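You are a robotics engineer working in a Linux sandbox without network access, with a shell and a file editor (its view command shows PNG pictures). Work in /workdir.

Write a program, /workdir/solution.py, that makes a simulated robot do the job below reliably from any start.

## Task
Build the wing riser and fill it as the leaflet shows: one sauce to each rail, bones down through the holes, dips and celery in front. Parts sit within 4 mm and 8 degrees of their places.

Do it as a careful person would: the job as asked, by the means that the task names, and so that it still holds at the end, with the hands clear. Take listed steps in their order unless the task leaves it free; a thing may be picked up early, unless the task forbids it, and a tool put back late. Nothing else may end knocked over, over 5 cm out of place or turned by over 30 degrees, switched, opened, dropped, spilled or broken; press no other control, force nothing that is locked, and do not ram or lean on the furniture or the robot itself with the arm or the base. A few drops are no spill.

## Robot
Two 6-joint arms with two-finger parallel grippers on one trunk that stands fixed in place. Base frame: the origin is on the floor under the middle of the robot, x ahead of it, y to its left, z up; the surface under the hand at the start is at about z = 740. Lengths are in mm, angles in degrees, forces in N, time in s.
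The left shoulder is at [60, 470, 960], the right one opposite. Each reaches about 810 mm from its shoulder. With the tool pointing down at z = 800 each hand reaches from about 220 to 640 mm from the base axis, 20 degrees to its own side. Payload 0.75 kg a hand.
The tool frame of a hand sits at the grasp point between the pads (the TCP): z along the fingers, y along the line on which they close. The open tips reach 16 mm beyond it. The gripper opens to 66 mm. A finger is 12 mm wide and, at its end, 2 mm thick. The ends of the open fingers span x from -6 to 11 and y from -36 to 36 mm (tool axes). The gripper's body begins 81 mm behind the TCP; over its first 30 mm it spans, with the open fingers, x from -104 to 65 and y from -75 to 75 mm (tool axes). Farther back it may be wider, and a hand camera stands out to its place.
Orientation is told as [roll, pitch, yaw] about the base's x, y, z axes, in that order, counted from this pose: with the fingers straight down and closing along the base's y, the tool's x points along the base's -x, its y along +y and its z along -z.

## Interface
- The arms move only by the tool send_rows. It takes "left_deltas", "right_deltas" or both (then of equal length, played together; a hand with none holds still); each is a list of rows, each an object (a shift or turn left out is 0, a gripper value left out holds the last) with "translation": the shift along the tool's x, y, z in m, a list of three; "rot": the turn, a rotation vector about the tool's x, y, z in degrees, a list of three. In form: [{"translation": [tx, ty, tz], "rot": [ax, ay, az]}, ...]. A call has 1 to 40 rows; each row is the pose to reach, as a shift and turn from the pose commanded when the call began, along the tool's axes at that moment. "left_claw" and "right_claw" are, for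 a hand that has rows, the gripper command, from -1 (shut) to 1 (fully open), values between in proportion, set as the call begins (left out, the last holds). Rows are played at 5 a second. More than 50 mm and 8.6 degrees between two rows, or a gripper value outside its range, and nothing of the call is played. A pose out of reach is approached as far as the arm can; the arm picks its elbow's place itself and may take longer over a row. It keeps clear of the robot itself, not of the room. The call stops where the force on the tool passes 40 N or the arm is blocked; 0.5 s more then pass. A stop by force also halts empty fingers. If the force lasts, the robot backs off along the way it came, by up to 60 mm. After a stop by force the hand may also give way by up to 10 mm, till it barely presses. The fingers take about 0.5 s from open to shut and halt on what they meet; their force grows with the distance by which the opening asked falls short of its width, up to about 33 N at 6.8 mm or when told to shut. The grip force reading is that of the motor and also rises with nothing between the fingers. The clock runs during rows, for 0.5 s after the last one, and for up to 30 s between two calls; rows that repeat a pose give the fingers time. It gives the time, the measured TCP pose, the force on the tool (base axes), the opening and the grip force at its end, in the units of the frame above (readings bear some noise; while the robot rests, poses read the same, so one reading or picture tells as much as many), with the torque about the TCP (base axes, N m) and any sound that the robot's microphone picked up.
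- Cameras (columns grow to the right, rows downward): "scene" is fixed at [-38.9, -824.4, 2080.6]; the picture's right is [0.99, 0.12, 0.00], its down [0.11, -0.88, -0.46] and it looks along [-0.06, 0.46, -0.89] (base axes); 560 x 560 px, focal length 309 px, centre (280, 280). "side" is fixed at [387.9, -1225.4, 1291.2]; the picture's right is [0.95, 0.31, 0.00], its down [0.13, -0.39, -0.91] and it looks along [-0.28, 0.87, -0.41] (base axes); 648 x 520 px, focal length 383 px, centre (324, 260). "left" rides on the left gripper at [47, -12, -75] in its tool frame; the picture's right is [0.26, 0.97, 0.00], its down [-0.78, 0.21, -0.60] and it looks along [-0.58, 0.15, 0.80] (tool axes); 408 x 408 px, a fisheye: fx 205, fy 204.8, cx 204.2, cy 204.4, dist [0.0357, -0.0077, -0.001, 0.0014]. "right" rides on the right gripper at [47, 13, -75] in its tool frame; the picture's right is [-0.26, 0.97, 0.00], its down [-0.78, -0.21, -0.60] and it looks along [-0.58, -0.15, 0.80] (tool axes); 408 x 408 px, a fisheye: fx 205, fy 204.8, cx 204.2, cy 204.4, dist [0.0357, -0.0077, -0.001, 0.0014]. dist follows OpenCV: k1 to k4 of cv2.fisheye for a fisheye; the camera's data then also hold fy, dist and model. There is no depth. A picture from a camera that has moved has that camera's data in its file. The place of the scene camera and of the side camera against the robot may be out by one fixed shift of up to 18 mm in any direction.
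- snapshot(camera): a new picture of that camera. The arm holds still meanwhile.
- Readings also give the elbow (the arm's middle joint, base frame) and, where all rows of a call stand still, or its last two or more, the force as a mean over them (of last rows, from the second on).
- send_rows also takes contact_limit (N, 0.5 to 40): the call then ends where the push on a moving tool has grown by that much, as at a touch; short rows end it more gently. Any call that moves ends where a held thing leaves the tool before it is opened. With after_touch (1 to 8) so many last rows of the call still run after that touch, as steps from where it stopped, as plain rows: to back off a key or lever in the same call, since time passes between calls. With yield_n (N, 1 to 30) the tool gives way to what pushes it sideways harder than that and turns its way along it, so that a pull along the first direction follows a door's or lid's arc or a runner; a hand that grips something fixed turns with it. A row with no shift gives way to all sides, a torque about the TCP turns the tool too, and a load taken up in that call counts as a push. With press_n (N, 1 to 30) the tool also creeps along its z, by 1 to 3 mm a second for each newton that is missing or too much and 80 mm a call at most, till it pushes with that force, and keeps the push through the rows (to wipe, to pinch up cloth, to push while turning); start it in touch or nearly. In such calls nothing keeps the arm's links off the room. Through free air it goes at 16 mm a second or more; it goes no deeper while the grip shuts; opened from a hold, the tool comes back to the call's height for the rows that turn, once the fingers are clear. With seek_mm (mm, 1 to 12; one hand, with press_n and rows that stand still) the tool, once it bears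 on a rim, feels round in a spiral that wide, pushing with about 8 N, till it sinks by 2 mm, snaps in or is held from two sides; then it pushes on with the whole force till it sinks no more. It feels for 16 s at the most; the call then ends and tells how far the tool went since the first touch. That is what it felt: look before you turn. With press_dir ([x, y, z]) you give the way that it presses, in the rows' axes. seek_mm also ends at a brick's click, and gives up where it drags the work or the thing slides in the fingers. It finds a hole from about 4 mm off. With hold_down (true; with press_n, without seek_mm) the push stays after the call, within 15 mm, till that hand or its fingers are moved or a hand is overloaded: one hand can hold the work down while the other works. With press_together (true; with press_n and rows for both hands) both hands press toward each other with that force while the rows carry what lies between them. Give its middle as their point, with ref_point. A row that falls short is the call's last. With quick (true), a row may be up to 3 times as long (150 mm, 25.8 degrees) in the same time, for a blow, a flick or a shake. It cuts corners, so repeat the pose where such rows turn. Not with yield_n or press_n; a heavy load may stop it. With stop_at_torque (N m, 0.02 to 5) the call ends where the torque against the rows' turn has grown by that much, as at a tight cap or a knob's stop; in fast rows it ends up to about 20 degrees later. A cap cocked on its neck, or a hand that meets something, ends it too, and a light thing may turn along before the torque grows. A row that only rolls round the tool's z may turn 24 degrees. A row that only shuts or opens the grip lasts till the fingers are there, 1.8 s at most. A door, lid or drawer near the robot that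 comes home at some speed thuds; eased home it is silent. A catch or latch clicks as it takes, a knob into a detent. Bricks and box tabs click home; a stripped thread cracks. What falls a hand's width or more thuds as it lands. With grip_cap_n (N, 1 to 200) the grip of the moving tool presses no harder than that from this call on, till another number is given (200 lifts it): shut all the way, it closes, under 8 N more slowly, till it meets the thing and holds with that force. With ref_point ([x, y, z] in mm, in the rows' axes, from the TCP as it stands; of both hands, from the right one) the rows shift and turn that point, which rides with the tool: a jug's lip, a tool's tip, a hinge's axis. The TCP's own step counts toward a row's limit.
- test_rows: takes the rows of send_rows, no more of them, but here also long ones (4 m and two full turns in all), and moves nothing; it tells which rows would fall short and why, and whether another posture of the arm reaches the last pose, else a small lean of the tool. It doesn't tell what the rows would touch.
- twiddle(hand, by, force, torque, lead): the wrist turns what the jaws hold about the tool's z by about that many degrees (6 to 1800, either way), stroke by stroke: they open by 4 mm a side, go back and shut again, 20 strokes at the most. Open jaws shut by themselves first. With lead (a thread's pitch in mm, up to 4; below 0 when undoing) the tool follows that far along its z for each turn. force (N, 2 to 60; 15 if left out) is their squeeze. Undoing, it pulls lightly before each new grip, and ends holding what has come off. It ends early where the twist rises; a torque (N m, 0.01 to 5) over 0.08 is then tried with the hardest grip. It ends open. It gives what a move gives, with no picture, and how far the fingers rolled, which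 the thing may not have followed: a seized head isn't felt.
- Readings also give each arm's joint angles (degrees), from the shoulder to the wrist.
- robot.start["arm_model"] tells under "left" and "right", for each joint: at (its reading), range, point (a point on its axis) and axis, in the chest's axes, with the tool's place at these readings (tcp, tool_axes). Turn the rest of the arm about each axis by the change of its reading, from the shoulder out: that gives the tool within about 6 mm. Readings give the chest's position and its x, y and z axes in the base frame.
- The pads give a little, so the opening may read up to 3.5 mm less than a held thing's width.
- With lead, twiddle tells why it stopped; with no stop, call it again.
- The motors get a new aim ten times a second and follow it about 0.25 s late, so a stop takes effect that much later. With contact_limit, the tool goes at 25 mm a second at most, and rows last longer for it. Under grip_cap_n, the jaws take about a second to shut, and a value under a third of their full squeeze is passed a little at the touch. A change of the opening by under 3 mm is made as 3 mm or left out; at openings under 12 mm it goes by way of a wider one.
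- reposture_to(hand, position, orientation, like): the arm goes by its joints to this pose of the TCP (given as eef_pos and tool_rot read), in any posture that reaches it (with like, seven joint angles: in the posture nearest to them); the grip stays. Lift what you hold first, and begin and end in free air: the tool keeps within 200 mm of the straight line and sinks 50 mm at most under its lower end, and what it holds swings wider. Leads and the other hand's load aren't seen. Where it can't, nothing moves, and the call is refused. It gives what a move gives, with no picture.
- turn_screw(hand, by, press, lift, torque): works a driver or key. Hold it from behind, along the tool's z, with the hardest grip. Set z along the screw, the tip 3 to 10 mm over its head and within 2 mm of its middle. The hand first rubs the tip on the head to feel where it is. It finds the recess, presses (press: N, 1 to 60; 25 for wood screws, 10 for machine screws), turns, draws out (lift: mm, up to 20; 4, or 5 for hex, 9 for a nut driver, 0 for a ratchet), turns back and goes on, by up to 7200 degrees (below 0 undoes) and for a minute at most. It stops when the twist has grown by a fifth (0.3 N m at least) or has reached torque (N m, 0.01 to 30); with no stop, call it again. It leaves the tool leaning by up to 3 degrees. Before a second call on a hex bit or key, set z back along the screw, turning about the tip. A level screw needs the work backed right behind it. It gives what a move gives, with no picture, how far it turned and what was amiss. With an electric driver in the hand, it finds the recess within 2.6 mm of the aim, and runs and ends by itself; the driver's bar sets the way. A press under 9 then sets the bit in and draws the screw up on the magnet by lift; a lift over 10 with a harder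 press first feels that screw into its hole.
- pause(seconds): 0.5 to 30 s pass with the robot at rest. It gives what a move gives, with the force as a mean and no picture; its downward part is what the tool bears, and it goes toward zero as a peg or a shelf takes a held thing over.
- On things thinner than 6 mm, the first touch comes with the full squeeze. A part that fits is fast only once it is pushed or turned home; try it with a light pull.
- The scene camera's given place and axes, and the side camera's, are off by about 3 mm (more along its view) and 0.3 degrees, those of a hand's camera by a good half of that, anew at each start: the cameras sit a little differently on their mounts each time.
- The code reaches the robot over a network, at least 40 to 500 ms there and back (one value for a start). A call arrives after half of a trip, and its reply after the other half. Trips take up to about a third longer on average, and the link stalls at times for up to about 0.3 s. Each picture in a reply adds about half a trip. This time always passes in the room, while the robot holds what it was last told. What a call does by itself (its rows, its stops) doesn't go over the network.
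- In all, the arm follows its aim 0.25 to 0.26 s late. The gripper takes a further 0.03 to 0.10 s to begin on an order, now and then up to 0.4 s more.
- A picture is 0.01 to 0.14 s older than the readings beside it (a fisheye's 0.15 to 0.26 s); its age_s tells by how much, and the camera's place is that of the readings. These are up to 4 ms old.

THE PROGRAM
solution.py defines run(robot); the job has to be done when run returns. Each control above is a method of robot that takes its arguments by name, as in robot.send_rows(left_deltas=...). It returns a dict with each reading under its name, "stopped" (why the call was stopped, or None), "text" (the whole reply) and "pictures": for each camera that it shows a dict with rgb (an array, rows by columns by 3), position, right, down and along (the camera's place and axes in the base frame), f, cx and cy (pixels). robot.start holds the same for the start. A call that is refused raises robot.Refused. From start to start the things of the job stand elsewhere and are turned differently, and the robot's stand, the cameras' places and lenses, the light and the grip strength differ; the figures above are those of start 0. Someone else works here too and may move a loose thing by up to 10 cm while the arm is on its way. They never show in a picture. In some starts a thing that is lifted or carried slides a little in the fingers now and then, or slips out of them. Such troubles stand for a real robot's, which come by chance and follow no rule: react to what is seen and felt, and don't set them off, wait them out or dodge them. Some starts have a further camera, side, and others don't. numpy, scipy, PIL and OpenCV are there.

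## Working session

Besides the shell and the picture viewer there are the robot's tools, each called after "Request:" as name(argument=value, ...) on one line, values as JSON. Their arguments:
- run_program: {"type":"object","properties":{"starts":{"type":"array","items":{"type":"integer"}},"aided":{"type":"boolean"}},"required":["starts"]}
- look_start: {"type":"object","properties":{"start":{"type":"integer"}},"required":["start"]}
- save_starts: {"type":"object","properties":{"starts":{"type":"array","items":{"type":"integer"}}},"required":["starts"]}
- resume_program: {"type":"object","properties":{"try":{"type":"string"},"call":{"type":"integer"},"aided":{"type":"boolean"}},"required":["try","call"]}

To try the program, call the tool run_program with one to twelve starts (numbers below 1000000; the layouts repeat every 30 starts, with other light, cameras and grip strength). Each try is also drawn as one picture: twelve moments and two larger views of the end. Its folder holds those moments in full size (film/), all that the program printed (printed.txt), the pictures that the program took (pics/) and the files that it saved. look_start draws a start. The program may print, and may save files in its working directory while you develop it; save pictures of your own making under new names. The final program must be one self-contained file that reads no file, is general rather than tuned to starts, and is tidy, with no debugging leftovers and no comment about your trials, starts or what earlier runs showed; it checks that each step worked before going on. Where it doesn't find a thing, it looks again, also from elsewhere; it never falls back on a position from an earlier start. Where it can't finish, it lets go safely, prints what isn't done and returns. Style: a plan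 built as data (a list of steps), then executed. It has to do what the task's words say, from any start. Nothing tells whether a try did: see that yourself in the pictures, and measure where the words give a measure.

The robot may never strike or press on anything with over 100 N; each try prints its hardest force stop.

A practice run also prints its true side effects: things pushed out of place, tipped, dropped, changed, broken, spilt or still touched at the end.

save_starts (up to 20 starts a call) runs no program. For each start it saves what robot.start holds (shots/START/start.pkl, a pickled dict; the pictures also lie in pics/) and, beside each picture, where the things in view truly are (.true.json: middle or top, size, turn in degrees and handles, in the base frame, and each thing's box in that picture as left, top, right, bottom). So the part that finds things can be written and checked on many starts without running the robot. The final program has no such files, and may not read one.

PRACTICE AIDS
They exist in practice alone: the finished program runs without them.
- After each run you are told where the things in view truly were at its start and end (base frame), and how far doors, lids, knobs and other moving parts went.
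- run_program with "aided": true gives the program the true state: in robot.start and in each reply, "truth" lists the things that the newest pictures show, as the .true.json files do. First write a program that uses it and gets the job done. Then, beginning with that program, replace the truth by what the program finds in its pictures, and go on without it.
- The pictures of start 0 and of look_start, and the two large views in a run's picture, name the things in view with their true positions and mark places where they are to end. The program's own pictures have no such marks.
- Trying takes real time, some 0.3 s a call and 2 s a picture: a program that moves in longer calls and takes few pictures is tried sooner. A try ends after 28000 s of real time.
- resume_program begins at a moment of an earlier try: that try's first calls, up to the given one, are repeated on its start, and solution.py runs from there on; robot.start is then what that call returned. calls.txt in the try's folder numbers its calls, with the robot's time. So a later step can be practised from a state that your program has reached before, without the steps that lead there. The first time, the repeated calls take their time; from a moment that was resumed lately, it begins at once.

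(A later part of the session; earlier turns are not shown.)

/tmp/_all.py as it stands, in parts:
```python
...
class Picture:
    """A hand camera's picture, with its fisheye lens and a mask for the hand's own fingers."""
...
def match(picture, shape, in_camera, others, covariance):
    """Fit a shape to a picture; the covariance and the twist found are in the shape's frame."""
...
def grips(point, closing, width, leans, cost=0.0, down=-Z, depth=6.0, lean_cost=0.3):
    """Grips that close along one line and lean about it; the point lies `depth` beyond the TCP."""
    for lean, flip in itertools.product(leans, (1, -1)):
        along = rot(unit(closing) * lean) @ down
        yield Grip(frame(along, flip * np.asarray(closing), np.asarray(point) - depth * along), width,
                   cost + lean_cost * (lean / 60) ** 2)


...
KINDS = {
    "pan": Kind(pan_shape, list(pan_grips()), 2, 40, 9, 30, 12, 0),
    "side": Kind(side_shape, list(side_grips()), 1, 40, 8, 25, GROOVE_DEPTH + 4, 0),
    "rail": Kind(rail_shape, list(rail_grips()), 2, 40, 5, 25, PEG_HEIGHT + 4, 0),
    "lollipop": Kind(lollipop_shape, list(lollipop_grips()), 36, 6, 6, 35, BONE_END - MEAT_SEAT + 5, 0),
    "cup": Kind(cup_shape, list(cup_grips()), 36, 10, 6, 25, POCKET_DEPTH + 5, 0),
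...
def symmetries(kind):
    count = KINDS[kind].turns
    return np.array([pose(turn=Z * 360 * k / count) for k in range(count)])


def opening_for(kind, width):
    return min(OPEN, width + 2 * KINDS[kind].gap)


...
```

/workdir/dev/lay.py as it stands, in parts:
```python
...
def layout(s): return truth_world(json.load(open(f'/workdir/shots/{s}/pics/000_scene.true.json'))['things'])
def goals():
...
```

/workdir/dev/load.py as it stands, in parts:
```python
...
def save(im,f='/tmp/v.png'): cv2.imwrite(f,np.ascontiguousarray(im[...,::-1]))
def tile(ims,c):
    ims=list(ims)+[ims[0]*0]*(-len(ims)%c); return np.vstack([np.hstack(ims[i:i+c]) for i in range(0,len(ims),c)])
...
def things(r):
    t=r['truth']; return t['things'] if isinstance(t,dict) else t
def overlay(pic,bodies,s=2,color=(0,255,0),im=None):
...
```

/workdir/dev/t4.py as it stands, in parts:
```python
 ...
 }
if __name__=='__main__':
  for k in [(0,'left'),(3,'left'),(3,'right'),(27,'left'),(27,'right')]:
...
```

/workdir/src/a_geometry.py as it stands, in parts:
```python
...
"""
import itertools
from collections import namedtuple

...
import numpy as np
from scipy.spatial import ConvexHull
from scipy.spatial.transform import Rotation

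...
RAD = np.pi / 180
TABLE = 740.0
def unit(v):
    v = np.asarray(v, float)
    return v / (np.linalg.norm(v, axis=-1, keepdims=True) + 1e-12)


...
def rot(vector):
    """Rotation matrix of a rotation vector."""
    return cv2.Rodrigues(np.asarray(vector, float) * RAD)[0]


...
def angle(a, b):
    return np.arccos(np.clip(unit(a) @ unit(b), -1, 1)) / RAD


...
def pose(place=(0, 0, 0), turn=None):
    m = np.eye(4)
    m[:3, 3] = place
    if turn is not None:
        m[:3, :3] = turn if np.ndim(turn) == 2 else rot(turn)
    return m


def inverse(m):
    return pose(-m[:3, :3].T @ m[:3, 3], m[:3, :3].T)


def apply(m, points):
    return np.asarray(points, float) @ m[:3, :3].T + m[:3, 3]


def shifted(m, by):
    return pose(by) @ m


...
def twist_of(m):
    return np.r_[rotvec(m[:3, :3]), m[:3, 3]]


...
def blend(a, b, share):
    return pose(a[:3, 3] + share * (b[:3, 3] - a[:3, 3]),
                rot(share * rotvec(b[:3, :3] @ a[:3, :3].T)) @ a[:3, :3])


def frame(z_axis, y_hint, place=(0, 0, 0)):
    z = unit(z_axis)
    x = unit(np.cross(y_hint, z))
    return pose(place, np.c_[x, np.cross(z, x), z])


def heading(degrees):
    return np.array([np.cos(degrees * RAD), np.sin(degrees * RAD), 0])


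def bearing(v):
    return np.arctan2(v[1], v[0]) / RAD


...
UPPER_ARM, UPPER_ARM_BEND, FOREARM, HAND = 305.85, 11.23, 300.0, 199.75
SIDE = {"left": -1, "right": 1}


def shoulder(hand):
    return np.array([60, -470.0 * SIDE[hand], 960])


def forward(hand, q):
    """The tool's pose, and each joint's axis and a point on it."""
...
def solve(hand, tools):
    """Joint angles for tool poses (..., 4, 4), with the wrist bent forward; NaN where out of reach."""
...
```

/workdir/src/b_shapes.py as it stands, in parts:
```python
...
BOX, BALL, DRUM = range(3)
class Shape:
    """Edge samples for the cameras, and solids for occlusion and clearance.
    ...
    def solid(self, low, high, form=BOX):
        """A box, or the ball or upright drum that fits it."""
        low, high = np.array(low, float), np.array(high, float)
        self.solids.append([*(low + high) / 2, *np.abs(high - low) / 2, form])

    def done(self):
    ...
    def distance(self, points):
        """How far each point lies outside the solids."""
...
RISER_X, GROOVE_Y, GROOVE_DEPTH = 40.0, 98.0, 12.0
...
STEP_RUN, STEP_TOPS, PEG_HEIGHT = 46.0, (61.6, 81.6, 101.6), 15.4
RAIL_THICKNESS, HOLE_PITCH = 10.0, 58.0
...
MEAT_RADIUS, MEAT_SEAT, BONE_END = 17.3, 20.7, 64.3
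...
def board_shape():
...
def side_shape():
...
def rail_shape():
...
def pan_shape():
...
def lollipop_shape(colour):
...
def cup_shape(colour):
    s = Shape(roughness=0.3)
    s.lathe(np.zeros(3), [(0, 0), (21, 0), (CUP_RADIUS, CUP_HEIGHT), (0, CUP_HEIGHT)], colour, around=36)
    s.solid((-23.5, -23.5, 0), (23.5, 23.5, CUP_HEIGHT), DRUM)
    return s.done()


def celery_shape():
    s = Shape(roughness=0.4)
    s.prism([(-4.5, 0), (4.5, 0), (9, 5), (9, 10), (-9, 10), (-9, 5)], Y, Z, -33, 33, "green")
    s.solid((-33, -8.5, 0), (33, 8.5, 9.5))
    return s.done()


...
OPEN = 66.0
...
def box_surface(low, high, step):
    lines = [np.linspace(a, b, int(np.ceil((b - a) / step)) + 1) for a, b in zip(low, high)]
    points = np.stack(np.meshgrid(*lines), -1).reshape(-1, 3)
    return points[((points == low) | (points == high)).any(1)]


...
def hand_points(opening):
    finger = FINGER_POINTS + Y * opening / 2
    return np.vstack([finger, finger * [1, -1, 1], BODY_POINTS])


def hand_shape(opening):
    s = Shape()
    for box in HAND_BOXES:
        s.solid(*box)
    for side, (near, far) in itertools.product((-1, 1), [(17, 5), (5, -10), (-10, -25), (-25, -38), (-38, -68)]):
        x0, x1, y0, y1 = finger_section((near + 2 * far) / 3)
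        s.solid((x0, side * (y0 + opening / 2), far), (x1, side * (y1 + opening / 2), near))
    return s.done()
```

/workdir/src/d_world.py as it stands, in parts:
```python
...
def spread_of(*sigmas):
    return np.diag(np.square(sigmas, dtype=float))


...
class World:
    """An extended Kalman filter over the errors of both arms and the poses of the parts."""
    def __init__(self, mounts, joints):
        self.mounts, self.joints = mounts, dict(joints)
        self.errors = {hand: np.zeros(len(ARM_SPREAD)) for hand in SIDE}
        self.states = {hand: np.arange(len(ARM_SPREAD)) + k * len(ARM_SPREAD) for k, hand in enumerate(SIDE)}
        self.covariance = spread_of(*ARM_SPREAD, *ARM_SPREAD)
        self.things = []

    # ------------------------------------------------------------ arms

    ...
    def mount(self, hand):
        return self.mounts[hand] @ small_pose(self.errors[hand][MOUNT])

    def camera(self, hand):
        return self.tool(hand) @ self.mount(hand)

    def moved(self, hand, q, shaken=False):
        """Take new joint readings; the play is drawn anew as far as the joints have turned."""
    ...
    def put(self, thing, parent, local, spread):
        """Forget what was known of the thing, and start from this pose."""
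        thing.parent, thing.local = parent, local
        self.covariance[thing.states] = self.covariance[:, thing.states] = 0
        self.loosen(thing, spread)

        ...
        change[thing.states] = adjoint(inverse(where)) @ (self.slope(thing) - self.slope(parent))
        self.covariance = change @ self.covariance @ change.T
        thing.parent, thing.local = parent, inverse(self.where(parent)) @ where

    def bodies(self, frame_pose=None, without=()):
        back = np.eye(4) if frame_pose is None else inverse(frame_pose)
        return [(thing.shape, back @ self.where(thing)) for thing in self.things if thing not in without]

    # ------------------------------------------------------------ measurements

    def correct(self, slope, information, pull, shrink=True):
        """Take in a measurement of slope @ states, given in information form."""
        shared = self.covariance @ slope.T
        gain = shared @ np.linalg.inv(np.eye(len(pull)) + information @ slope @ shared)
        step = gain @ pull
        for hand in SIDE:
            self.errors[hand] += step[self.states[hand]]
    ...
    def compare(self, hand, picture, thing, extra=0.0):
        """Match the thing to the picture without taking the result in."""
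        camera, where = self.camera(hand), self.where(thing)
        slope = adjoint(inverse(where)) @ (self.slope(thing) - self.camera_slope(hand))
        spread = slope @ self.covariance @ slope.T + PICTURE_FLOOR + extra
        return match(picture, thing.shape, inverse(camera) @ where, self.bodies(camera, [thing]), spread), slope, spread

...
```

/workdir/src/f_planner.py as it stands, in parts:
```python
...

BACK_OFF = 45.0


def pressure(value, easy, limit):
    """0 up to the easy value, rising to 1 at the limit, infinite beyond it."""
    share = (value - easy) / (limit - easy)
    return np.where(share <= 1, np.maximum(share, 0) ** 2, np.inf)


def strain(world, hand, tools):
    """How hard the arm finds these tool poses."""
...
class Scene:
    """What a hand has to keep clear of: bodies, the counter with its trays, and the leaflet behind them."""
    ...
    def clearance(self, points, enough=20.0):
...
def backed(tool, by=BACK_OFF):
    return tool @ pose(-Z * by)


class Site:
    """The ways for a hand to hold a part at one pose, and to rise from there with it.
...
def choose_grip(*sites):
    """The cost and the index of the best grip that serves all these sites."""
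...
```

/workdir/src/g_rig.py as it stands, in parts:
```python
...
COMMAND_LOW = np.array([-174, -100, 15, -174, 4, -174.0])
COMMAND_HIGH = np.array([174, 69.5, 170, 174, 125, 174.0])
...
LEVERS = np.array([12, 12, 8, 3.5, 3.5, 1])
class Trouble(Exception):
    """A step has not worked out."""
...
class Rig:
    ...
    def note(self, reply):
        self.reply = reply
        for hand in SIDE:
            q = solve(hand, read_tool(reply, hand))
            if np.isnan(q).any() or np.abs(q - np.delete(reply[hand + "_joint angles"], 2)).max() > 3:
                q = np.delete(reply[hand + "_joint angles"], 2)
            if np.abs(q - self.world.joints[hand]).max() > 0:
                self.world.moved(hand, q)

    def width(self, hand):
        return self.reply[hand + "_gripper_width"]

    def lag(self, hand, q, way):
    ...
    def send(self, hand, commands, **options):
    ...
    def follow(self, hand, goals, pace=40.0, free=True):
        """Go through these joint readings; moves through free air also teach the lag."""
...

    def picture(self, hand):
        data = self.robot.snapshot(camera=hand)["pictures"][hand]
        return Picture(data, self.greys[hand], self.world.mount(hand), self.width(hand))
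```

Request:
run_program(starts=[27])

```text
start 27: the program ran to its end; ended at 220 s after 186 calls; force stops 0; side effects: none; picture: runs/010_start27/film.png
truly, at the start (base frame, mm): wing riser board middle [502.0, 6.0, 752.0], turned -89.0 degrees; drip pan middle [415.0, 268.0, 752.0], turned -90.0 degrees; stepped side middle [419.0, 427.0, 802.0], turned -90.0 degrees; stepped side middle [419.0, 383.0, 802.0], turned -90.0 degrees; wing rail middle [520.0, 315.0, 757.0], turned -90.0 degrees; buffalo chicken lollipop middle [511.0, -261.0, 760.0], turned -91.0 degrees; buffalo chicken lollipop middle [610.0, -323.0, 760.0], turned -91.0 degrees; buffalo chicken lollipop middle [413.0, -199.0, 760.0], turned -91.0 degrees; wing rail middle [576.0, 315.0, 757.0], turned -90.0 degrees; barbecue chicken lollipop middle [612.0, -203.0, 760.0], turned -91.0 degrees; barbecue chicken lollipop middle [411.0, -259.0, 760.0], turned -91.0 degrees; barbecue chicken lollipop middle [510.0, -320.0, 760.0], turned -91.0 degrees; wing rail middle [632.0, 315.0, 757.0], turned -90.0 degrees; lemon chicken lollipop middle [410.0, -319.0, 760.0], turned -91.0 degrees; lemon chicken lollipop middle [512.0, -200.0, 760.0], turned -91.0 degrees; lemon chicken lollipop middle [611.0, -262.0, 760.0], turned -91.0 degrees
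truly, at the end (base frame, mm): wing riser board middle [502.0, 6.0, 752.0], turned -89.0 degrees; drip pan middle [415.0, 268.0, 752.0], turned -90.0 degrees; stepped side middle [419.0, 427.0, 802.0], turned -90.0 degrees; stepped side middle [419.0, 383.0, 802.0], turned -90.0 degrees; wing rail middle [520.0, 315.0, 757.0], turned -90.0 degrees; buffalo chicken lollipop middle [511.0, -261.0, 760.0], turned -91.0 degrees; buffalo chicken lollipop middle [610.0, -323.0, 760.0], turned -91.0 degrees; buffalo chicken lollipop middle [413.0, -199.0, 760.0], turned -91.0 degrees; wing rail middle [576.0, 315.0, 757.0], turned -90.0 degrees; barbecue chicken lollipop middle [612.0, -203.0, 760.0], turned -91.0 degrees; barbecue chicken lollipop middle [411.0, -259.0, 760.0], turned -91.0 degrees; barbecue chicken lollipop middle [510.0, -320.0, 760.0], turned -91.0 degrees; wing rail middle [632.0, 315.0, 757.0], turned -90.0 degrees; lemon chicken lollipop middle [410.0, -319.0, 760.0], turned -91.0 degrees; lemon chicken lollipop middle [512.0, -200.0, 760.0], turned -91.0 degrees; lemon chicken lollipop middle [611.0, -262.0, 760.0], turned -91.0 degrees
{'left': array([[-0.09996865,  0.10259498,  0.16800557,  0.087524  , -0.06858601,
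        -0.13493384],
       [ 0.18488009,  0.15432452, -0.06880929,  0.14412862, -0.02627674,
        -0.05162696]]), 'right': array([[-0.11338285, -0.03223846,  0.35993469, -0.30245467,  0.17112117,
         0.10354366],
       [ 0.07700759,  0.12568044,  0.09556612, -0.02226026, -0.32680709,
         0.48538652]])}
```

```bash
cd /workdir/dev; cat > t14.py <<'E'
from load import *
L=pickle.load(open(sorted(glob.glob('../runs/*/log.pkl'))[-1],'rb'))
E=np.array([l[9] for l in L]).reshape(18,10,3)
print('rms xy',np.sqrt((E[...,:2]**2).sum(2).mean(0))); print('rms z',np.sqrt((E[...,2]**2).mean(0)))
print(np.linalg.norm(E,axis=2).round(1)[::2])
for l in L[22:30]+L[132:140]: print(l[1],'want',l[6]-l[4],'cmd',l[7]-l[3],'got',l[8]-l[4])
E
python3 t14.py
```

```text
rms xy [2.14 1.3  0.78 1.07 0.96 0.92 0.93 1.03 0.91 0.82]
rms z [1.23 2.   1.78 1.26 1.32 1.34 1.42 1.82 1.18 0.95]
[[2.7 0.6 1.7 1.7 2.6 1.1 1.1 0.9 0.9 0.3]
 [3.9 1.1 0.3 2.2 1.5 2.3 3.6 3.5 1.8 0.3]
 [3.1 1.5 0.9 0.5 2.2 0.8 0.9 0.5 2.  0.7]
 [2.3 3.  1.3 0.4 1.  1.  2.  0.4 1.  2.8]
 [1.  0.7 0.8 0.9 1.4 1.8 0.8 2.9 1.  1.1]
 [2.2 2.9 2.8 2.3 1.4 1.2 3.5 2.  1.3 1.6]
 [1.6 2.  1.  2.  1.7 1.1 1.9 1.1 1.2 0.9]
 [1.4 3.  0.8 0.8 0.4 0.4 0.6 1.4 0.7 1.7]
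 [2.7 6.5 3.8 1.2 1.3 3.5 1.2 3.6 1.  1.2]]
hover want [ 0.01  0.49  3.94  0.29 -4.51 -0.32] cmd [ 0.01  0.54  4.71  0.18 -4.44 -0.2 ] got [-0.    0.47  4.02  0.4  -4.63 -0.03]
hover want [ 0.01  0.02 -0.08 -0.11  0.12 -0.3 ] cmd [ 0.01  0.02 -1.04 -0.9   0.1  -0.14] got [-0.02 -0.02  0.07 -0.67  0.02 -0.46]
hover want [ 0.03  0.04 -0.15  0.55  0.1   0.16] cmd [-0.01  0.03 -0.07  0.79  0.05  0.16] got [ 0.03  0.1  -0.49  0.27  0.37  0.1 ]
hover want [ 0.   -0.06  0.34  0.28 -0.27  0.06] cmd [ 0.   -1.49  1.1   0.18 -0.12  0.06] got [ 0.02 -0.06  0.76  0.32 -0.62 -0.02]
hover want [-0.02  0.   -0.41 -0.04  0.35  0.09] cmd [-0.02  0.   -1.02 -0.04  0.07  0.09] got [ 0.03 -0.16 -0.71  0.17  0.55  0.02]
down want [-0.04  0.41  0.97 -0.21 -1.14  0.07] cmd [-0.33  1.73  1.6  -0.93 -0.91  0.07] got [ 0.    0.37  1.46 -0.67 -1.08  0.08]
down want [-0.05  0.32  0.14  0.46 -0.97 -0.01] cmd [-0.02  0.3   0.33  0.88 -0.95 -0.01] got [-0.04  0.58 -0.2   0.16 -0.4   0.15]
down want [-0.    0.04  0.93  0.3  -1.46 -0.15] cmd [-0.    0.13  0.85  0.19 -1.01 -0.15] got [-0.02 -0.03  1.06  0.37 -1.66 -0.06]
hover want [ 0.01  2.39  1.55  0.55 -3.82 -0.58] cmd [ 0.01  4.05  1.39  0.4  -3.91 -1.08] got [-0.05  2.56  1.52  1.17 -3.69 -1.23]
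hover want [ 0.05 -0.17  0.03 -0.62 -0.13  0.65] cmd [ 0.29 -1.66  0.02 -0.21 -0.08  0.69] got [ 0.01 -0.24  0.21  0.07 -0.39  0.2 ]
hover want [ 0.04  0.07 -0.18 -0.69  0.27  0.45] cmd [ 0.02  1.62 -0.71 -0.43  0.14  0.28] got [ 0.02  0.18 -0.11 -1.18  0.32  0.72]
hover want [ 0.02 -0.11 -0.07  0.49 -0.05 -0.27] cmd [ 0.   -1.6  -0.04  0.48 -0.05 -0.81] got [ 0.01 -0.3  -0.07  0.47 -0.03 -0.54]
hover want [ 0.01  0.2   0.01  0.02 -0.02  0.27] cmd [ 0.01  1.6   0.01  0.02 -0.02  0.62] got [-0.03  0.16  0.11 -0.32 -0.49  0.88]
down want [ 0.03  0.65  0.18  0.34 -0.41 -0.61] cmd [ 0.    0.63  1.01  0.16 -0.91 -0.55] got [ 0.01  0.69  0.27 -0.16 -0.38 -0.45]
down want [ 0.02  0.58  0.16  0.5  -0.9  -0.16] cmd [-0.    0.59  0.2   0.25 -0.89 -0.16] got [ 0.01  0.67  0.12  0.22 -0.83  0.34]
down want [ 0.01  0.55  0.27  0.29 -0.94 -0.5 ] cmd [ 0.01  0.58  0.27  0.08 -0.91 -0.27] got [-0.    0.66  0.14 -0.01 -0.8   0.01]
```

```bash
cd /workdir; python3 - <<'E'
s=open('src/b_shapes.py').read()
s+='''def forearm_shape():
    s = Shape()
    s.solid((-36, -36, -FOREARM), (36, 36, 0), DRUM)
    s.done().cloud = box_surface((-28, -28, -FOREARM), (28, 28, 0), 30)
    return s


FOREARM_SHAPE = forearm_shape()


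'''
open('src/b_shapes.py','w').write(s)

s=open('src/d_world.py').read()
s=s.replace('''        self.things = []

''','''        self.things, self.widths = [], dict.fromkeys(SIDE, OPEN)

''',1)
a=s.index("    def bodies(self"); b=s.index("    # ------------------------------------------------------------ measurements")
s=s[:a]+'''    def forearm(self, hand, q=None):
        _, axes, points = forward(hand, self.joints[hand] if q is None else q)
        return frame(SIDE[hand] * axes[3], axes[1], points[3])

    def bodies(self, hand, without=()):
        """The shapes and poses of all that is about a hand, with the other arm."""
        other = OTHER[hand]
        return ([(thing.shape, self.where(thing)) for thing in self.things if thing not in without]
                + [(hand_shape(round(self.widths[other])), self.tool(other)), (FOREARM_SHAPE, self.forearm(other))])

    def held(self, hand):
        return next((thing for thing in self.things if thing.parent == hand), None)

'''+s[b:]
s=s.replace('''        return match(picture, thing.shape, inverse(camera) @ where, self.bodies(camera, [thing]), spread), slope, spread''',
'''        others = [(shape, inverse(camera) @ at) for shape, at in self.bodies(hand, [thing])]
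        return match(picture, thing.shape, inverse(camera) @ where, others, spread), slope, spread''')
open('src/d_world.py','w').write(s)
s=open('src/a_geometry.py').read()
s=s.replace('SIDE = {"left": -1, "right": 1}\n','SIDE = {"left": -1, "right": 1}\nOTHER = {"left": "right", "right": "left"}\n').replace("import itertools\n","import functools\nimport itertools\n").replace("from scipy.spatial import ConvexHull\n","")
open('src/a_geometry.py','w').write(s)
s=open('src/b_shapes.py').read()
s=s.replace("def hand_shape(","@functools.lru_cache(None)\ndef hand_shape(")
open('src/b_shapes.py','w').write(s)
s=open('src/g_rig.py').read()
s=s.replace('''                self.world.moved(hand, q)

    def width(self, hand):
        return self.reply[hand + "_gripper_width"]
''','''                self.world.moved(hand, q)
            self.world.widths[hand] = reply[hand + "_gripper_width"]
''').replace("self.width(hand))","self.world.widths[hand])")
s=s.replace('''    def picture(self''','''    def set_fingers(self, hand, opening, squeeze=200):
        claw = float(np.clip(2 * opening / OPEN - 1, -1, 1))
        self.send(hand, [self.command[hand]] * 2, **{hand + "_claw": claw}, grip_cap_n=squeeze)
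        for _ in range(4):
            before = self.world.widths[hand]
            if abs(before - opening) < 1.5 and opening > 0:
                break
            self.send(hand, [self.command[hand]] * 2)
            if abs(self.world.widths[hand] - before) < 0.4:
                break

    def picture(self''')
open('src/g_rig.py','w').write(s)

s=open('src/f_planner.py').read()
s+='''# ---------------------------------------------------------------- passing a part from hand to hand

def meeting(world, thing, tools, scene):
    """The cost and the part's pose at which both hands, given in the part's frame, meet most easily."""
    left, right = tools["left"], tools["right"]
    across, middle = unit(right[:3, 2] - left[:3, 2]), (left[:3, 3] + right[:3, 3]) / 2
    if thing.kind == "cup":
        turns = [rot(Z * (90 - bearing(across) + yaw)) for yaw in range(-45, 46, 15)]
    else:
        level = frame(across, [0.3, 0.5, 0.8])[:3, [0, 2, 1]].T * [[1], [1], [-1]]
        turns = [rot(Z * yaw) @ rot(Y * pitch) @ level for yaw in (0, -20, 20) for pitch in range(0, 360, 15)]
    poses = np.array([pose(place - turn @ middle, turn) for place in MEETING_PLACES for turn in turns])
    costs = sum(np.maximum(strain(world, hand, poses @ tool), strain(world, hand, poses @ backed(tool)))
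                + 0.2 * (poses @ tool)[:, 2, 2] for hand, tool in tools.items()) + (poses[:, 2, 3] - TABLE) / 1000
    for k in np.argsort(costs)[:12]:
        points = [apply(poses[k] @ t, hand_points(OPEN)) for tool in tools.values() for t in (tool, backed(tool))]
        if np.isfinite(costs[k]) and scene.clearance(np.vstack(points + [apply(poses[k], thing.shape.cloud)]), 25) >= 25:
            return costs[k], poses[k]
    return np.inf, None


def mutual_crowding(kind, first, first_width, second, second_width):
    """The cost of two hands coming to and leaving their grips on the same part."""
    first_open, second_open = opening_for(kind, first_width), opening_for(kind, second_width)
    between = inverse(first) @ second
    points = np.vstack([apply(backed(between, by), hand_points(second_open)) for by in (0, 15, 30)]
                       + [apply(pose(Z * by) @ between, hand_points(second_open)) for by in (15, 30)])
    return float(pressure(hand_shape(round(first_open)).distance(points).min(), 14, 5))


def choose_handover(world, thing, source, target, scene):
    """The cost, a grip for each site, the taker's tool in the part's frame, and where the part changes hands."""
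    turns = symmetries(thing.kind)[::3 if KINDS[thing.kind].turns > 2 else 1]
    giving, taking = (np.array([grip.pose for grip in site.grips]) for site in (source, target))
    taking = turns[:, None] @ taking
    facing = np.einsum("gi,khi->gkh", giving[:, :3, 2], taking[..., :3, 2])
    apart = np.linalg.norm(giving[:, None, None, :3, 3] - taking[..., :3, 3], axis=-1)
    pairs = 0.5 * pressure(facing, -0.7, 0.2) + pressure(apart, 55 * (thing.kind != "cup") + 1e-6, -1) * 2
    checked = {}
    for _ in range(600):
        own = [site.totals() + [grip.cost / 2 for grip in site.grips] for site in (source, target)]
        totals = own[0][:, None, None] + own[1] + pairs
        g, k, h = np.unravel_index(totals.argmin(), totals.shape)
        if np.isinf(totals[g, k, h]):
            break
        if not (source.settle(g) and target.settle(h)):
            continue
        if (g, k, h) in checked:
            return totals[g, k, h], g, h, taking[k, h], checked[g, k, h]
        cost, where = mutual_crowding(thing.kind, giving[g], source.grips[g].width, taking[k, h], target.grips[h].width), None
        if np.isfinite(cost):
            extra, where = meeting(world, thing, {source.hand: giving[g], target.hand: taking[k, h]}, scene)
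            cost += max(extra, 0)
        pairs[g, k, h] += cost
        checked[g, k, h] = where
    return np.inf, None, None, None, None


# ---------------------------------------------------------------- routes

def route_clearance(world, hand, route, scene):
    """By how much a route through these joint readings lacks the clearance that it should have."""
    load, points = world.held(hand), hand_points(world.widths[hand])
    if load:
        points = np.vstack([points, apply(load.local, load.shape.cloud)])
    line = [route[0]]
    for q in route[1:]:
        line += list(np.linspace(line[-1], q, int(np.abs(q - line[-1]) @ LEVERS / 30) + 2)[1:])
    tools = [world.tool(hand, q) for q in line]

    def room(k):
        return scene.clearance(np.vstack([apply(tools[k], points), apply(world.forearm(hand, line[k]), FOREARM_SHAPE.cloud)]), 20)

    wanted = np.minimum.reduce([np.full(len(line), 20.0)] + [
        room(k) - 2 + 0.12 * np.array([np.linalg.norm(tool[:3, 3] - tools[k][:3, 3]) for tool in tools]) for k in (0, -1)])
    lack = 0.0
    for k in range(1, len(line) - 1):
        lack = max(lack, wanted[k] - room(k))
        if lack > 12:
            break
    return lack


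def joint_routes(start, goal):
    up = np.array([0, -1.0, 0, 0, 0, 0])
    yield [start, goal]
    for a, b in [(4, 4), (0, 8), (8, 0), (8, 8), (14, 14), (4, 22), (22, 4), (22, 22), (32, 32)]:
        yield [start, start + a * up, goal + b * up, goal]
    for a in (8, 20):
        drawn = [np.r_[q[0], REST[1:3], q[3:]] for q in (start, goal)]
        yield [start, start + a * up, *drawn, goal + a * up, goal]


def level_routes(world, hand, start, goal):
    """Routes along which the tool turns about the vertical alone, as far as its two ends do."""
    ends = [backed(world.tool(hand, q), HAND) for q in (start, goal)]
    for rise, inward in itertools.product((15, 40, 70, 110, 150), (0, 70, 140)):
        stations = [ends[0], *[shifted(end, Z * rise) for end in ends], ends[1]]
        stations.insert(2, shifted(blend(stations[1], stations[2], 0.5), -X * inward))
        wrists = [blend(a, b, share) for a, b in zip(stations, stations[1:]) for share in (0.25, 0.5, 0.75, 1)]
        route = np.array([start] + [world.readings_for(hand, backed(wrist, -HAND)) for wrist in wrists])
        if np.all((route > COMMAND_LOW) & (route < COMMAND_HIGH)) and np.abs(np.diff(route, axis=0)).max() < 45:
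            yield list(route)


def find_route(world, hand, goal, scene):
    load, start = world.held(hand), world.joints[hand]
    best = (np.inf, None)
    for route in level_routes(world, hand, start, goal) if load and load.kind == "cup" else joint_routes(start, goal):
        best = min(best, (route_clearance(world, hand, route, scene), route[1:]), key=lambda entry: entry[0])
        if best[0] <= 0:
            break
    return best[1] if best[0] < 8 else None


'''
s=s.replace("BACK_OFF = 45.0\n","""BACK_OFF = 45.0
REST = np.array([0, -5, 95, 0, 70, 0.0])
MEETING_PLACES = np.array([(x, y, z) for x in (380, 440) for y in (0, -70, 70) for z in (930, 1000)], float)
""")
open('src/f_planner.py','w').write(s)
E
cat > src/h_cell.py <<'E'
# ---------------------------------------------------------------- moving and looking

class Cell(Rig):
    """Moves the hands clear of everything, and looks at things."""

    def __init__(self, robot):
        super().__init__(robot)
        self.back = 700.0

    def scene(self, hand, without=()):
        return Scene(self.world.bodies(hand, [self.world.held(hand), *without]), self.back)

    def things_scene(self, without=()):
        return Scene([(t.shape, self.world.where(t)) for t in self.world.things if t not in without], self.back)

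    def readings_for(self, hand, tool):
        q = self.world.readings_for(hand, tool)
        if np.isnan(q).any():
            raise Trouble(f"the {hand} hand can't reach {np.round(tool[:3, 3])}")
        return q

    def travel(self, hand, goal):
        """Go to a tool pose or to joint readings by a route that is clear."""
        goal = self.readings_for(hand, goal) if goal.ndim == 2 else goal
        route = find_route(self.world, hand, goal, self.scene(hand))
        if route is None:
            raise Trouble(f"no clear way for the {hand} hand")
        self.follow(hand, route, pace=28 if self.world.held(hand) else 42)

    def rest(self, hand):
        if np.abs(self.world.joints[hand] - REST).max() > 6:
            self.travel(hand, REST)

    def glide(self, hand, *tools, pace=16.0, free=True):
        """Go in straight lines through these tool poses."""
        line = [self.world.tool(hand)]
        for tool in tools:
            start, count = line[-1], int(np.linalg.norm(tool[:3, 3] - line[-1][:3, 3]) / 16) + 1
            line += [blend(start, tool, (k + 1) / count) for k in range(count)]
        self.follow(hand, [self.readings_for(hand, tool) for tool in line[1:]], pace, free)

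    def settle(self, hand, tool, within, tries=4, up_and_down=2.0):
        """Correct the hand till it is near enough to the pose."""
        for _ in range(tries):
            now = self.world.tool(hand)
            off = now[:3, 3] - tool[:3, 3]
            if np.hypot(*off[:2]) < within and abs(off[2]) < up_and_down and np.abs(twist_of(inverse(tool) @ now)[:3]).max() < 0.4 + within / 2:
                return
            self.glide(hand, tool, pace=24)

    def look(self, hand, *wanted):
        """Take a picture and match what is near the camera; gives those of the wanted things that fit."""
        world, picture = self.world, self.picture(hand)
        back = inverse(world.camera(hand))
        ranges = {thing: apply(back @ world.where(thing), thing.shape.middle) for thing in world.things}
        near = [thing for thing, at in ranges.items() if thing not in wanted and at[2] > 0
                and np.linalg.norm(at) < 200 + 1.5 * thing.shape.radius]
        near.sort(key=lambda thing: np.linalg.norm(ranges[thing]) / thing.shape.radius)
        seen = [thing for thing in near[:1] + list(wanted) + near[1:6] if world.observe(hand, picture, thing)[1]]
        return [thing for thing in wanted if thing in seen]

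    def viewpoints(self, hand, target, distance=190.0, along=None):
        """Tool poses from which the hand's camera has the target in view, the best first."""
        world, poses = self.world, []
        to_tool = inverse(world.mount(hand))
        spot = unit(apply(to_tool, [10, 0, 120]))
        aim = frame(spot, Y)
        for azimuth, slope, roll in itertools.product(range(0, 360, 20), (10, 25, 40, 55, 68), range(0, 360, 30)):
            way = -(heading(azimuth) * np.sin(slope * RAD) + Z * np.cos(slope * RAD))
            poses.append(frame(way, heading(azimuth + 90), target - distance * way) @ pose(turn=Z * roll) @ inverse(aim) @ to_tool)
        poses = np.array(poses)
        ways = unit(target - (poses @ world.mount(hand))[:, :3, 3])
        costs = strain(world, hand, poses) + (0 if along is None else 3 * (1 - ways @ unit(along)))
        costs += np.nan_to_num(np.abs(solve(hand, poses) - world.joints[hand]).max(1)) / 150
        scene, points = self.scene(hand), hand_points(world.widths[hand])
        for k in np.argsort(costs)[:200]:
            if np.isfinite(costs[k]) and scene.clearance(apply(poses[k], points), 35) >= 35:
                yield poses[k]


E
cat > dev/dbg.py <<'E'
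import pickle,time,sys
np.set_printoptions(precision=1,suppress=True,linewidth=170)
class Proxy:
    def __init__(s,r): s.r=r; s.calls=0; s.truth={}; s.Refused=r.Refused; s.start=r.start; s.pics=0
    def __getattr__(s,n):
        f=getattr(s.r,n)
        def g(**k):
            s.calls+=1; out=f(**k)
            if 'truth' in out: s.truth=out['truth']
            if n=='snapshot': s.pics+=1
            if out.get('stopped'): print('  STOP',s.calls,out['stopped'])
            return out
        return g
DUMP=[]
_observe=World.observe
def observe(self,hand,picture,thing,*a,**k):
    before=inverse(self.camera(hand))@self.where(thing)
    m,ok=_observe(self,hand,picture,thing,*a,**k)
    if not DUMP or DUMP[-1]['id'] is not picture:
        if DUMP: DUMP[-1]['id']=None
        DUMP.append(dict(id=picture,hand=hand,jpg=cv2.imencode('.png',picture.rgb)[1],width=self.widths[hand],mount=self.mount(hand),res=[],call=ROBOT.calls,grey=GREYS.get(hand),lens=(picture.focal,picture.centre,picture.dist)))
    d=DUMP[-1]; d['res'].append((self.things.index(thing),str(thing),ok,m.seen,m.edges,m.inside,m.misfit,m.twist,before))
    d['things']=[(t.kind,t.colour,inverse(self.camera(hand))@self.where(t)) for t in self.things]; d['camera']=self.camera(hand)
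    d['other']=(self.widths[OTHER[hand]],inverse(self.camera(hand))@self.tool(OTHER[hand]))
    return m,ok
World.observe=observe
GREYS={}
def dump():
    for d in DUMP: d['id']=None
    pickle.dump(DUMP,open('dump.pkl','wb'))
COL={'lemon':'yellow','barbecue':'brown','buffalo':'red'}
def tlist(t): return t['things'] if isinstance(t,dict) else t
def from_truth(W,T):
    def add(kind,shape,P,colour=None,sp=(.1,.1,.7,1,1,.3)):
        t=W.add(kind,shape,colour); W.put(t,None,P,spread_of(*sp)); return t
    for t in T:
        n=t['name']; c=np.array(t['centre']); R=rot(Z*(t['yaw']+90))
        if 'board' in n: add('board',board_shape(),pose([*c[:2],760],R),sp=(.03,.03,.7,1,1,.1))
        elif 'pan' in n: add('pan',pan_shape(),pose([*c[:2],744],R))
        elif 'side' in n: add('side',side_shape(),pose([*c[:2],744],R))
        elif 'rail' in n: add('rail',rail_shape(),pose([*c[:2],752],R))
        else: col=COL[n.split()[0]]; add('lollipop',lollipop_shape(col),pose(c,R@rot(Y*85))@pose(Z*23),col,(1.5,1,.1,.7,1,1))
    Lp=[t for t in T if 'lolli' in t['name']]; F=pose([*np.mean([t['centre'][:2] for t in Lp],0),744],Z*(np.mean([t['yaw'] for t in Lp])+90))
    for x,col in ((-120,'red'),(-50,'pale'),(20,'green')): add('cup',cup_shape(col),F@pose((x,-135,0)),col,(.1,.1,.1,3,3,.7))
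    for y in (-117,-157): add('celery',celery_shape(),F@pose((106,y,0)),None,(2,.1,2,3,3,.7))
def vs_truth(W,thing):
    T=[t for t in tlist(ROBOT.truth) if {'lollipop':'lolli'}.get(thing.kind,thing.kind) in t['name']]
    if not T: return ''
    P=W.where(thing); c=apply(P,{'side':(0,0,58.5),'rail':(0,0,5),'pan':(0,0,8),'lollipop':(0,0,-22.8),'board':(0,0,-8)}.get(thing.kind,(0,0,0)))
    t=min(T,key=lambda t:np.linalg.norm(t['centre']-c))
    return 'est-true %s tilt %.1f/%s yaw %.1f/%s'%(c-t['centre'],angle(P[:3,2],Z),t['tilt'],bearing(P[:3,0])-90,t['yaw'])
E
cat > dev/dv.py <<'E'
# dv.py RUN idx... : overlays from dump.pkl ; no idx: list
from load import *
import functools
@functools.lru_cache(None)
def shp(k,c): return board_shape() if k=='board' else KINDS[k].shape(*([c] if c else []))
def pic_of(d):
    f,c,dist=d['lens']; return Picture(dict(rgb=cv2.imdecode(d['jpg'],1),f=f[0],fy=f[1],cx=c[0],cy=c[1],dist=dist),d['grey'],d['mount'],d['width'])
def getrun(r): return pickle.load(open(sorted(glob.glob(f'/workdir/runs/{r}*/dump.pkl'))[-1],'rb'))
def line(i,d): return '%d c%d %s '%(i,d['call'],d['hand'][0])+' '.join('%s%s(%d %.2f %.2f %.0f)'%('' if r[2] else '!',r[1].replace(' lollipop','L').replace(' ',''),*r[3:7]) for r in d['res'])
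if __name__=='__main__':
    D=getrun(sys.argv[1]); a=sys.argv[2:]
    if a and ':' in a[0]:
        lo,hi=a[0].split(':')
        for i in range(len(D))[int(lo or 0):int(hi or 9999)]: print(line(i,D[i]))
    else:
        ims=[]; s=1.25 if len(a)>2 else 2
        for i in map(int,a):
            d=D[i]; print(line(i,d)); p=pic_of(d); im=overlay(p,[(shp(k,c),M) for k,c,M in d['things']],s)[::-1,::-1].copy(); cv2.putText(im,str(i),(3,14),0,.5,(255,255,0),1); ims.append(im)
        save(tile(ims,min(3,len(ims))))
E
cd dev; cat > t12.py <<'E'
from lay import *
import time
def holes(B,k):
    H=[pose((RISER_X+(k-1)*STEP_RUN,y*HOLE_PITCH,STEP_TOPS[k]-GROOVE_DEPTH+10+MEAT_SEAT)) for y in (0,1,-1)]
    return sorted(H,key=lambda p:-min(np.linalg.norm((B@p)[:3,3]-shoulder(h)) for h in SIDE))
for s in map(int,sys.argv[1:]):
    W=layout(s); B=W.things[0]; back=max(t.local[0,3] for t in W.things if t.kind=='rail')+70
    t0=time.time(); line=[]; GG=goals(); dr=lambda p:np.linalg.norm(p[:3,3]-shoulder('right'))
    for j,k in enumerate((2,1,0)): GG[6+3*j:9+3*j]=[(GG[6+3*j][0],GG[6+3*j][1],p) for p in holes(B.local,k)]
    for i,(kind,col,G) in enumerate(GG):
        K=KINDS[kind]; res=[]; C=[t for t in W.things if t.kind==kind and t.colour==col and not t.placed]
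        if kind=='lollipop': rank=sum(dr(B.local@g)<dr(B.local@G) for k_,c_,g in GG[i:] if k_==kind and c_==col); C=[sorted(C,key=lambda t:dr(t.local))[rank]]
        if kind=='rail': C=[min(C,key=lambda t:t.local[0,3])]; C[0].local[0,3]=min(C[0].local[0,3],590)
        for t in C:
            sc=Scene([(u.shape,u.local) for u in W.things if u is not t],back)
            P={h:Site(W,h,t,t.local,K.lift,sc) for h in SIDE}; Q={h:Site(W,h,t,shifted(B.local@G,Z*K.drop),K.entry-K.drop,sc) for h in SIDE}
            for h in SIDE:
                c,g=choose_grip(P[h],Q[h]); res.append((c,h[0].upper(),t))
            if min(r[0] for r in res)>2:
              for h in SIDE: res.append((2+choose_handover(W,t,P[h],Q[OTHER[h]],sc)[0],h[0]+OTHER[h][0],t))
        c,h,t=min(res,key=lambda r:r[0]); t.placed=True; t.local=B.local@G
        line.append('%s%s'%(h,'%.0f'%(c-2*(len(h)-1)) if c<99 else 'XX'))
    print('%2d'%s,' '.join('%-3s'%l+(' |' if i in(0,2,5,8,11,14,17) else '') for i,l in enumerate(line)),'%.0fs'%(time.time()-t0),flush=True)
E
(python3 t12.py 0 4 11 12 13 14 > /tmp/a.txt &  python3 t12.py 15 16 17 22 23 28 > /tmp/b.txt; wait); cat /tmp/a.txt /tmp/b.txt
```

```text
 0 L1  | lr1 L0  | L0  L1  L2  | R0  rl0 R0  | R0  R0  rl0 | R0  R0  rl0 | R0  R0  R0  | rl4 R1  12s
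 4 L1  | L0  lr2 | L0  L1  L3  | R0  R0  R0  | rl0 rl0 R1  | rl0 rl0 rl0 | LXX LXX LXX | LXX LXX 49s
11 L1  | L0  L0  | L0  L0  L0  | R0  rl0 rl0 | R0  R2  rl0 | R0  R1  rl0 | R1  R0  R0  | rl3 R1  30s
12 L1  | lr1 L0  | L0  lr4 lr6 | R0  rl0 rl0 | R0  rl0 rl0 | R0  rl0 rl0 | R1  R0  R0  | rl3 R1  24s
13 L1  | lr1 L0  | L0  L1  L3  | R0  rl0 R0  | R0  rl0 R0  | R0  rl0 R0  | R0  R0  R0  | LXX R1  8s
14 L1  | lr1 L0  | L0  L1  L1  | rl0 R0  R0  | rl0 R0  R0  | rl0 R0  R0  | R0  R0  R0  | LXX R1  11s
15 L1  | L1  L0  | L0  L0  L0  | R0  rl0 rl0 | R0  rl0 rl1 | R0  rl0 rl0 | LXX R0  R0  | rl3 R1  21s
16 L1  | L1  L0  | L0  L0  L1  | R1  rl0 rl0 | R0  rl0 rl1 | R0  rl0 rl0 | LXX R0  R0  | rl3 R1  22s
17 L1  | lr1 L0  | L0  L1  L3  | R0  rl0 rl0 | R0  rl0 rl0 | R0  R1  rl0 | R1  R0  R0  | rl3 R1  15s
22 L1  | lr1 L0  | L1  lr1 lr1 | rl0 R0  R0  | rl0 R0  R0  | rl0 R0  R0  | R0  R0  R0  | LXX R1  11s
23 L1  | lr1 L0  | L0  lr1 lr1 | rl0 R0  R0  | R1  R0  R0  | rl0 R0  R0  | R0  R0  R0  | LXX R1  9s
28 L1  | lr1 L0  | L0  L1  L2  | R0  R0  rl0 | R0  R0  rl0 | R0  R0  rl0 | R0  R0  R0  | LXX R1  12s
```

```bash
cd /workdir; ls; ls src dev runs; wc -l src/*; cat dev/mk.sh
```

```text
dev
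pics
runs
shots
solution.py
src
start0
dev:
dbg.py
dv.py
ex1.py
ex2.py
ex3.py
ex4.py
ex5.py
ex6.py
exlib.py
fitb.py
fitc.py
lay.py
load.py
m1.py
m2.py
m3.py
m4.py
m5.py
m6.py
mk.sh
ms.py
sheet.py
t1.py
t10.py
t11.py
t12.py
t13.py
t14.py
t2.py
t3.py
t4.py
t5.py
t6.py
t7.py
t8.py
t9.py
v0.py

runs:
003_start4
004_start0
005_start0
006_start0
006_start10
006_start27
006_start3
007_start10
008_start10
009_start10
009_start27
010_start27

src:
a_geometry.py
b_shapes.py
c_vision.py
d_world.py
e_kinds.py
f_planner.py
g_rig.py
h_cell.py
  155 src/a_geometry.py
  232 src/b_shapes.py
  215 src/c_vision.py
  200 src/d_world.py
   67 src/e_kinds.py
  220 src/f_planner.py
  130 src/g_rig.py
   80 src/h_cell.py
 1299 total
#!/bin/bash
# mk.sh [experiment.py ...] : solution.py = src + experiment
cd /workdir; cat src/[a-z]_*.py > solution.py; for f in "$@"; do cat dev/$f >> solution.py; done; python3 -m py_compile solution.py && rm -rf __pycache__
```

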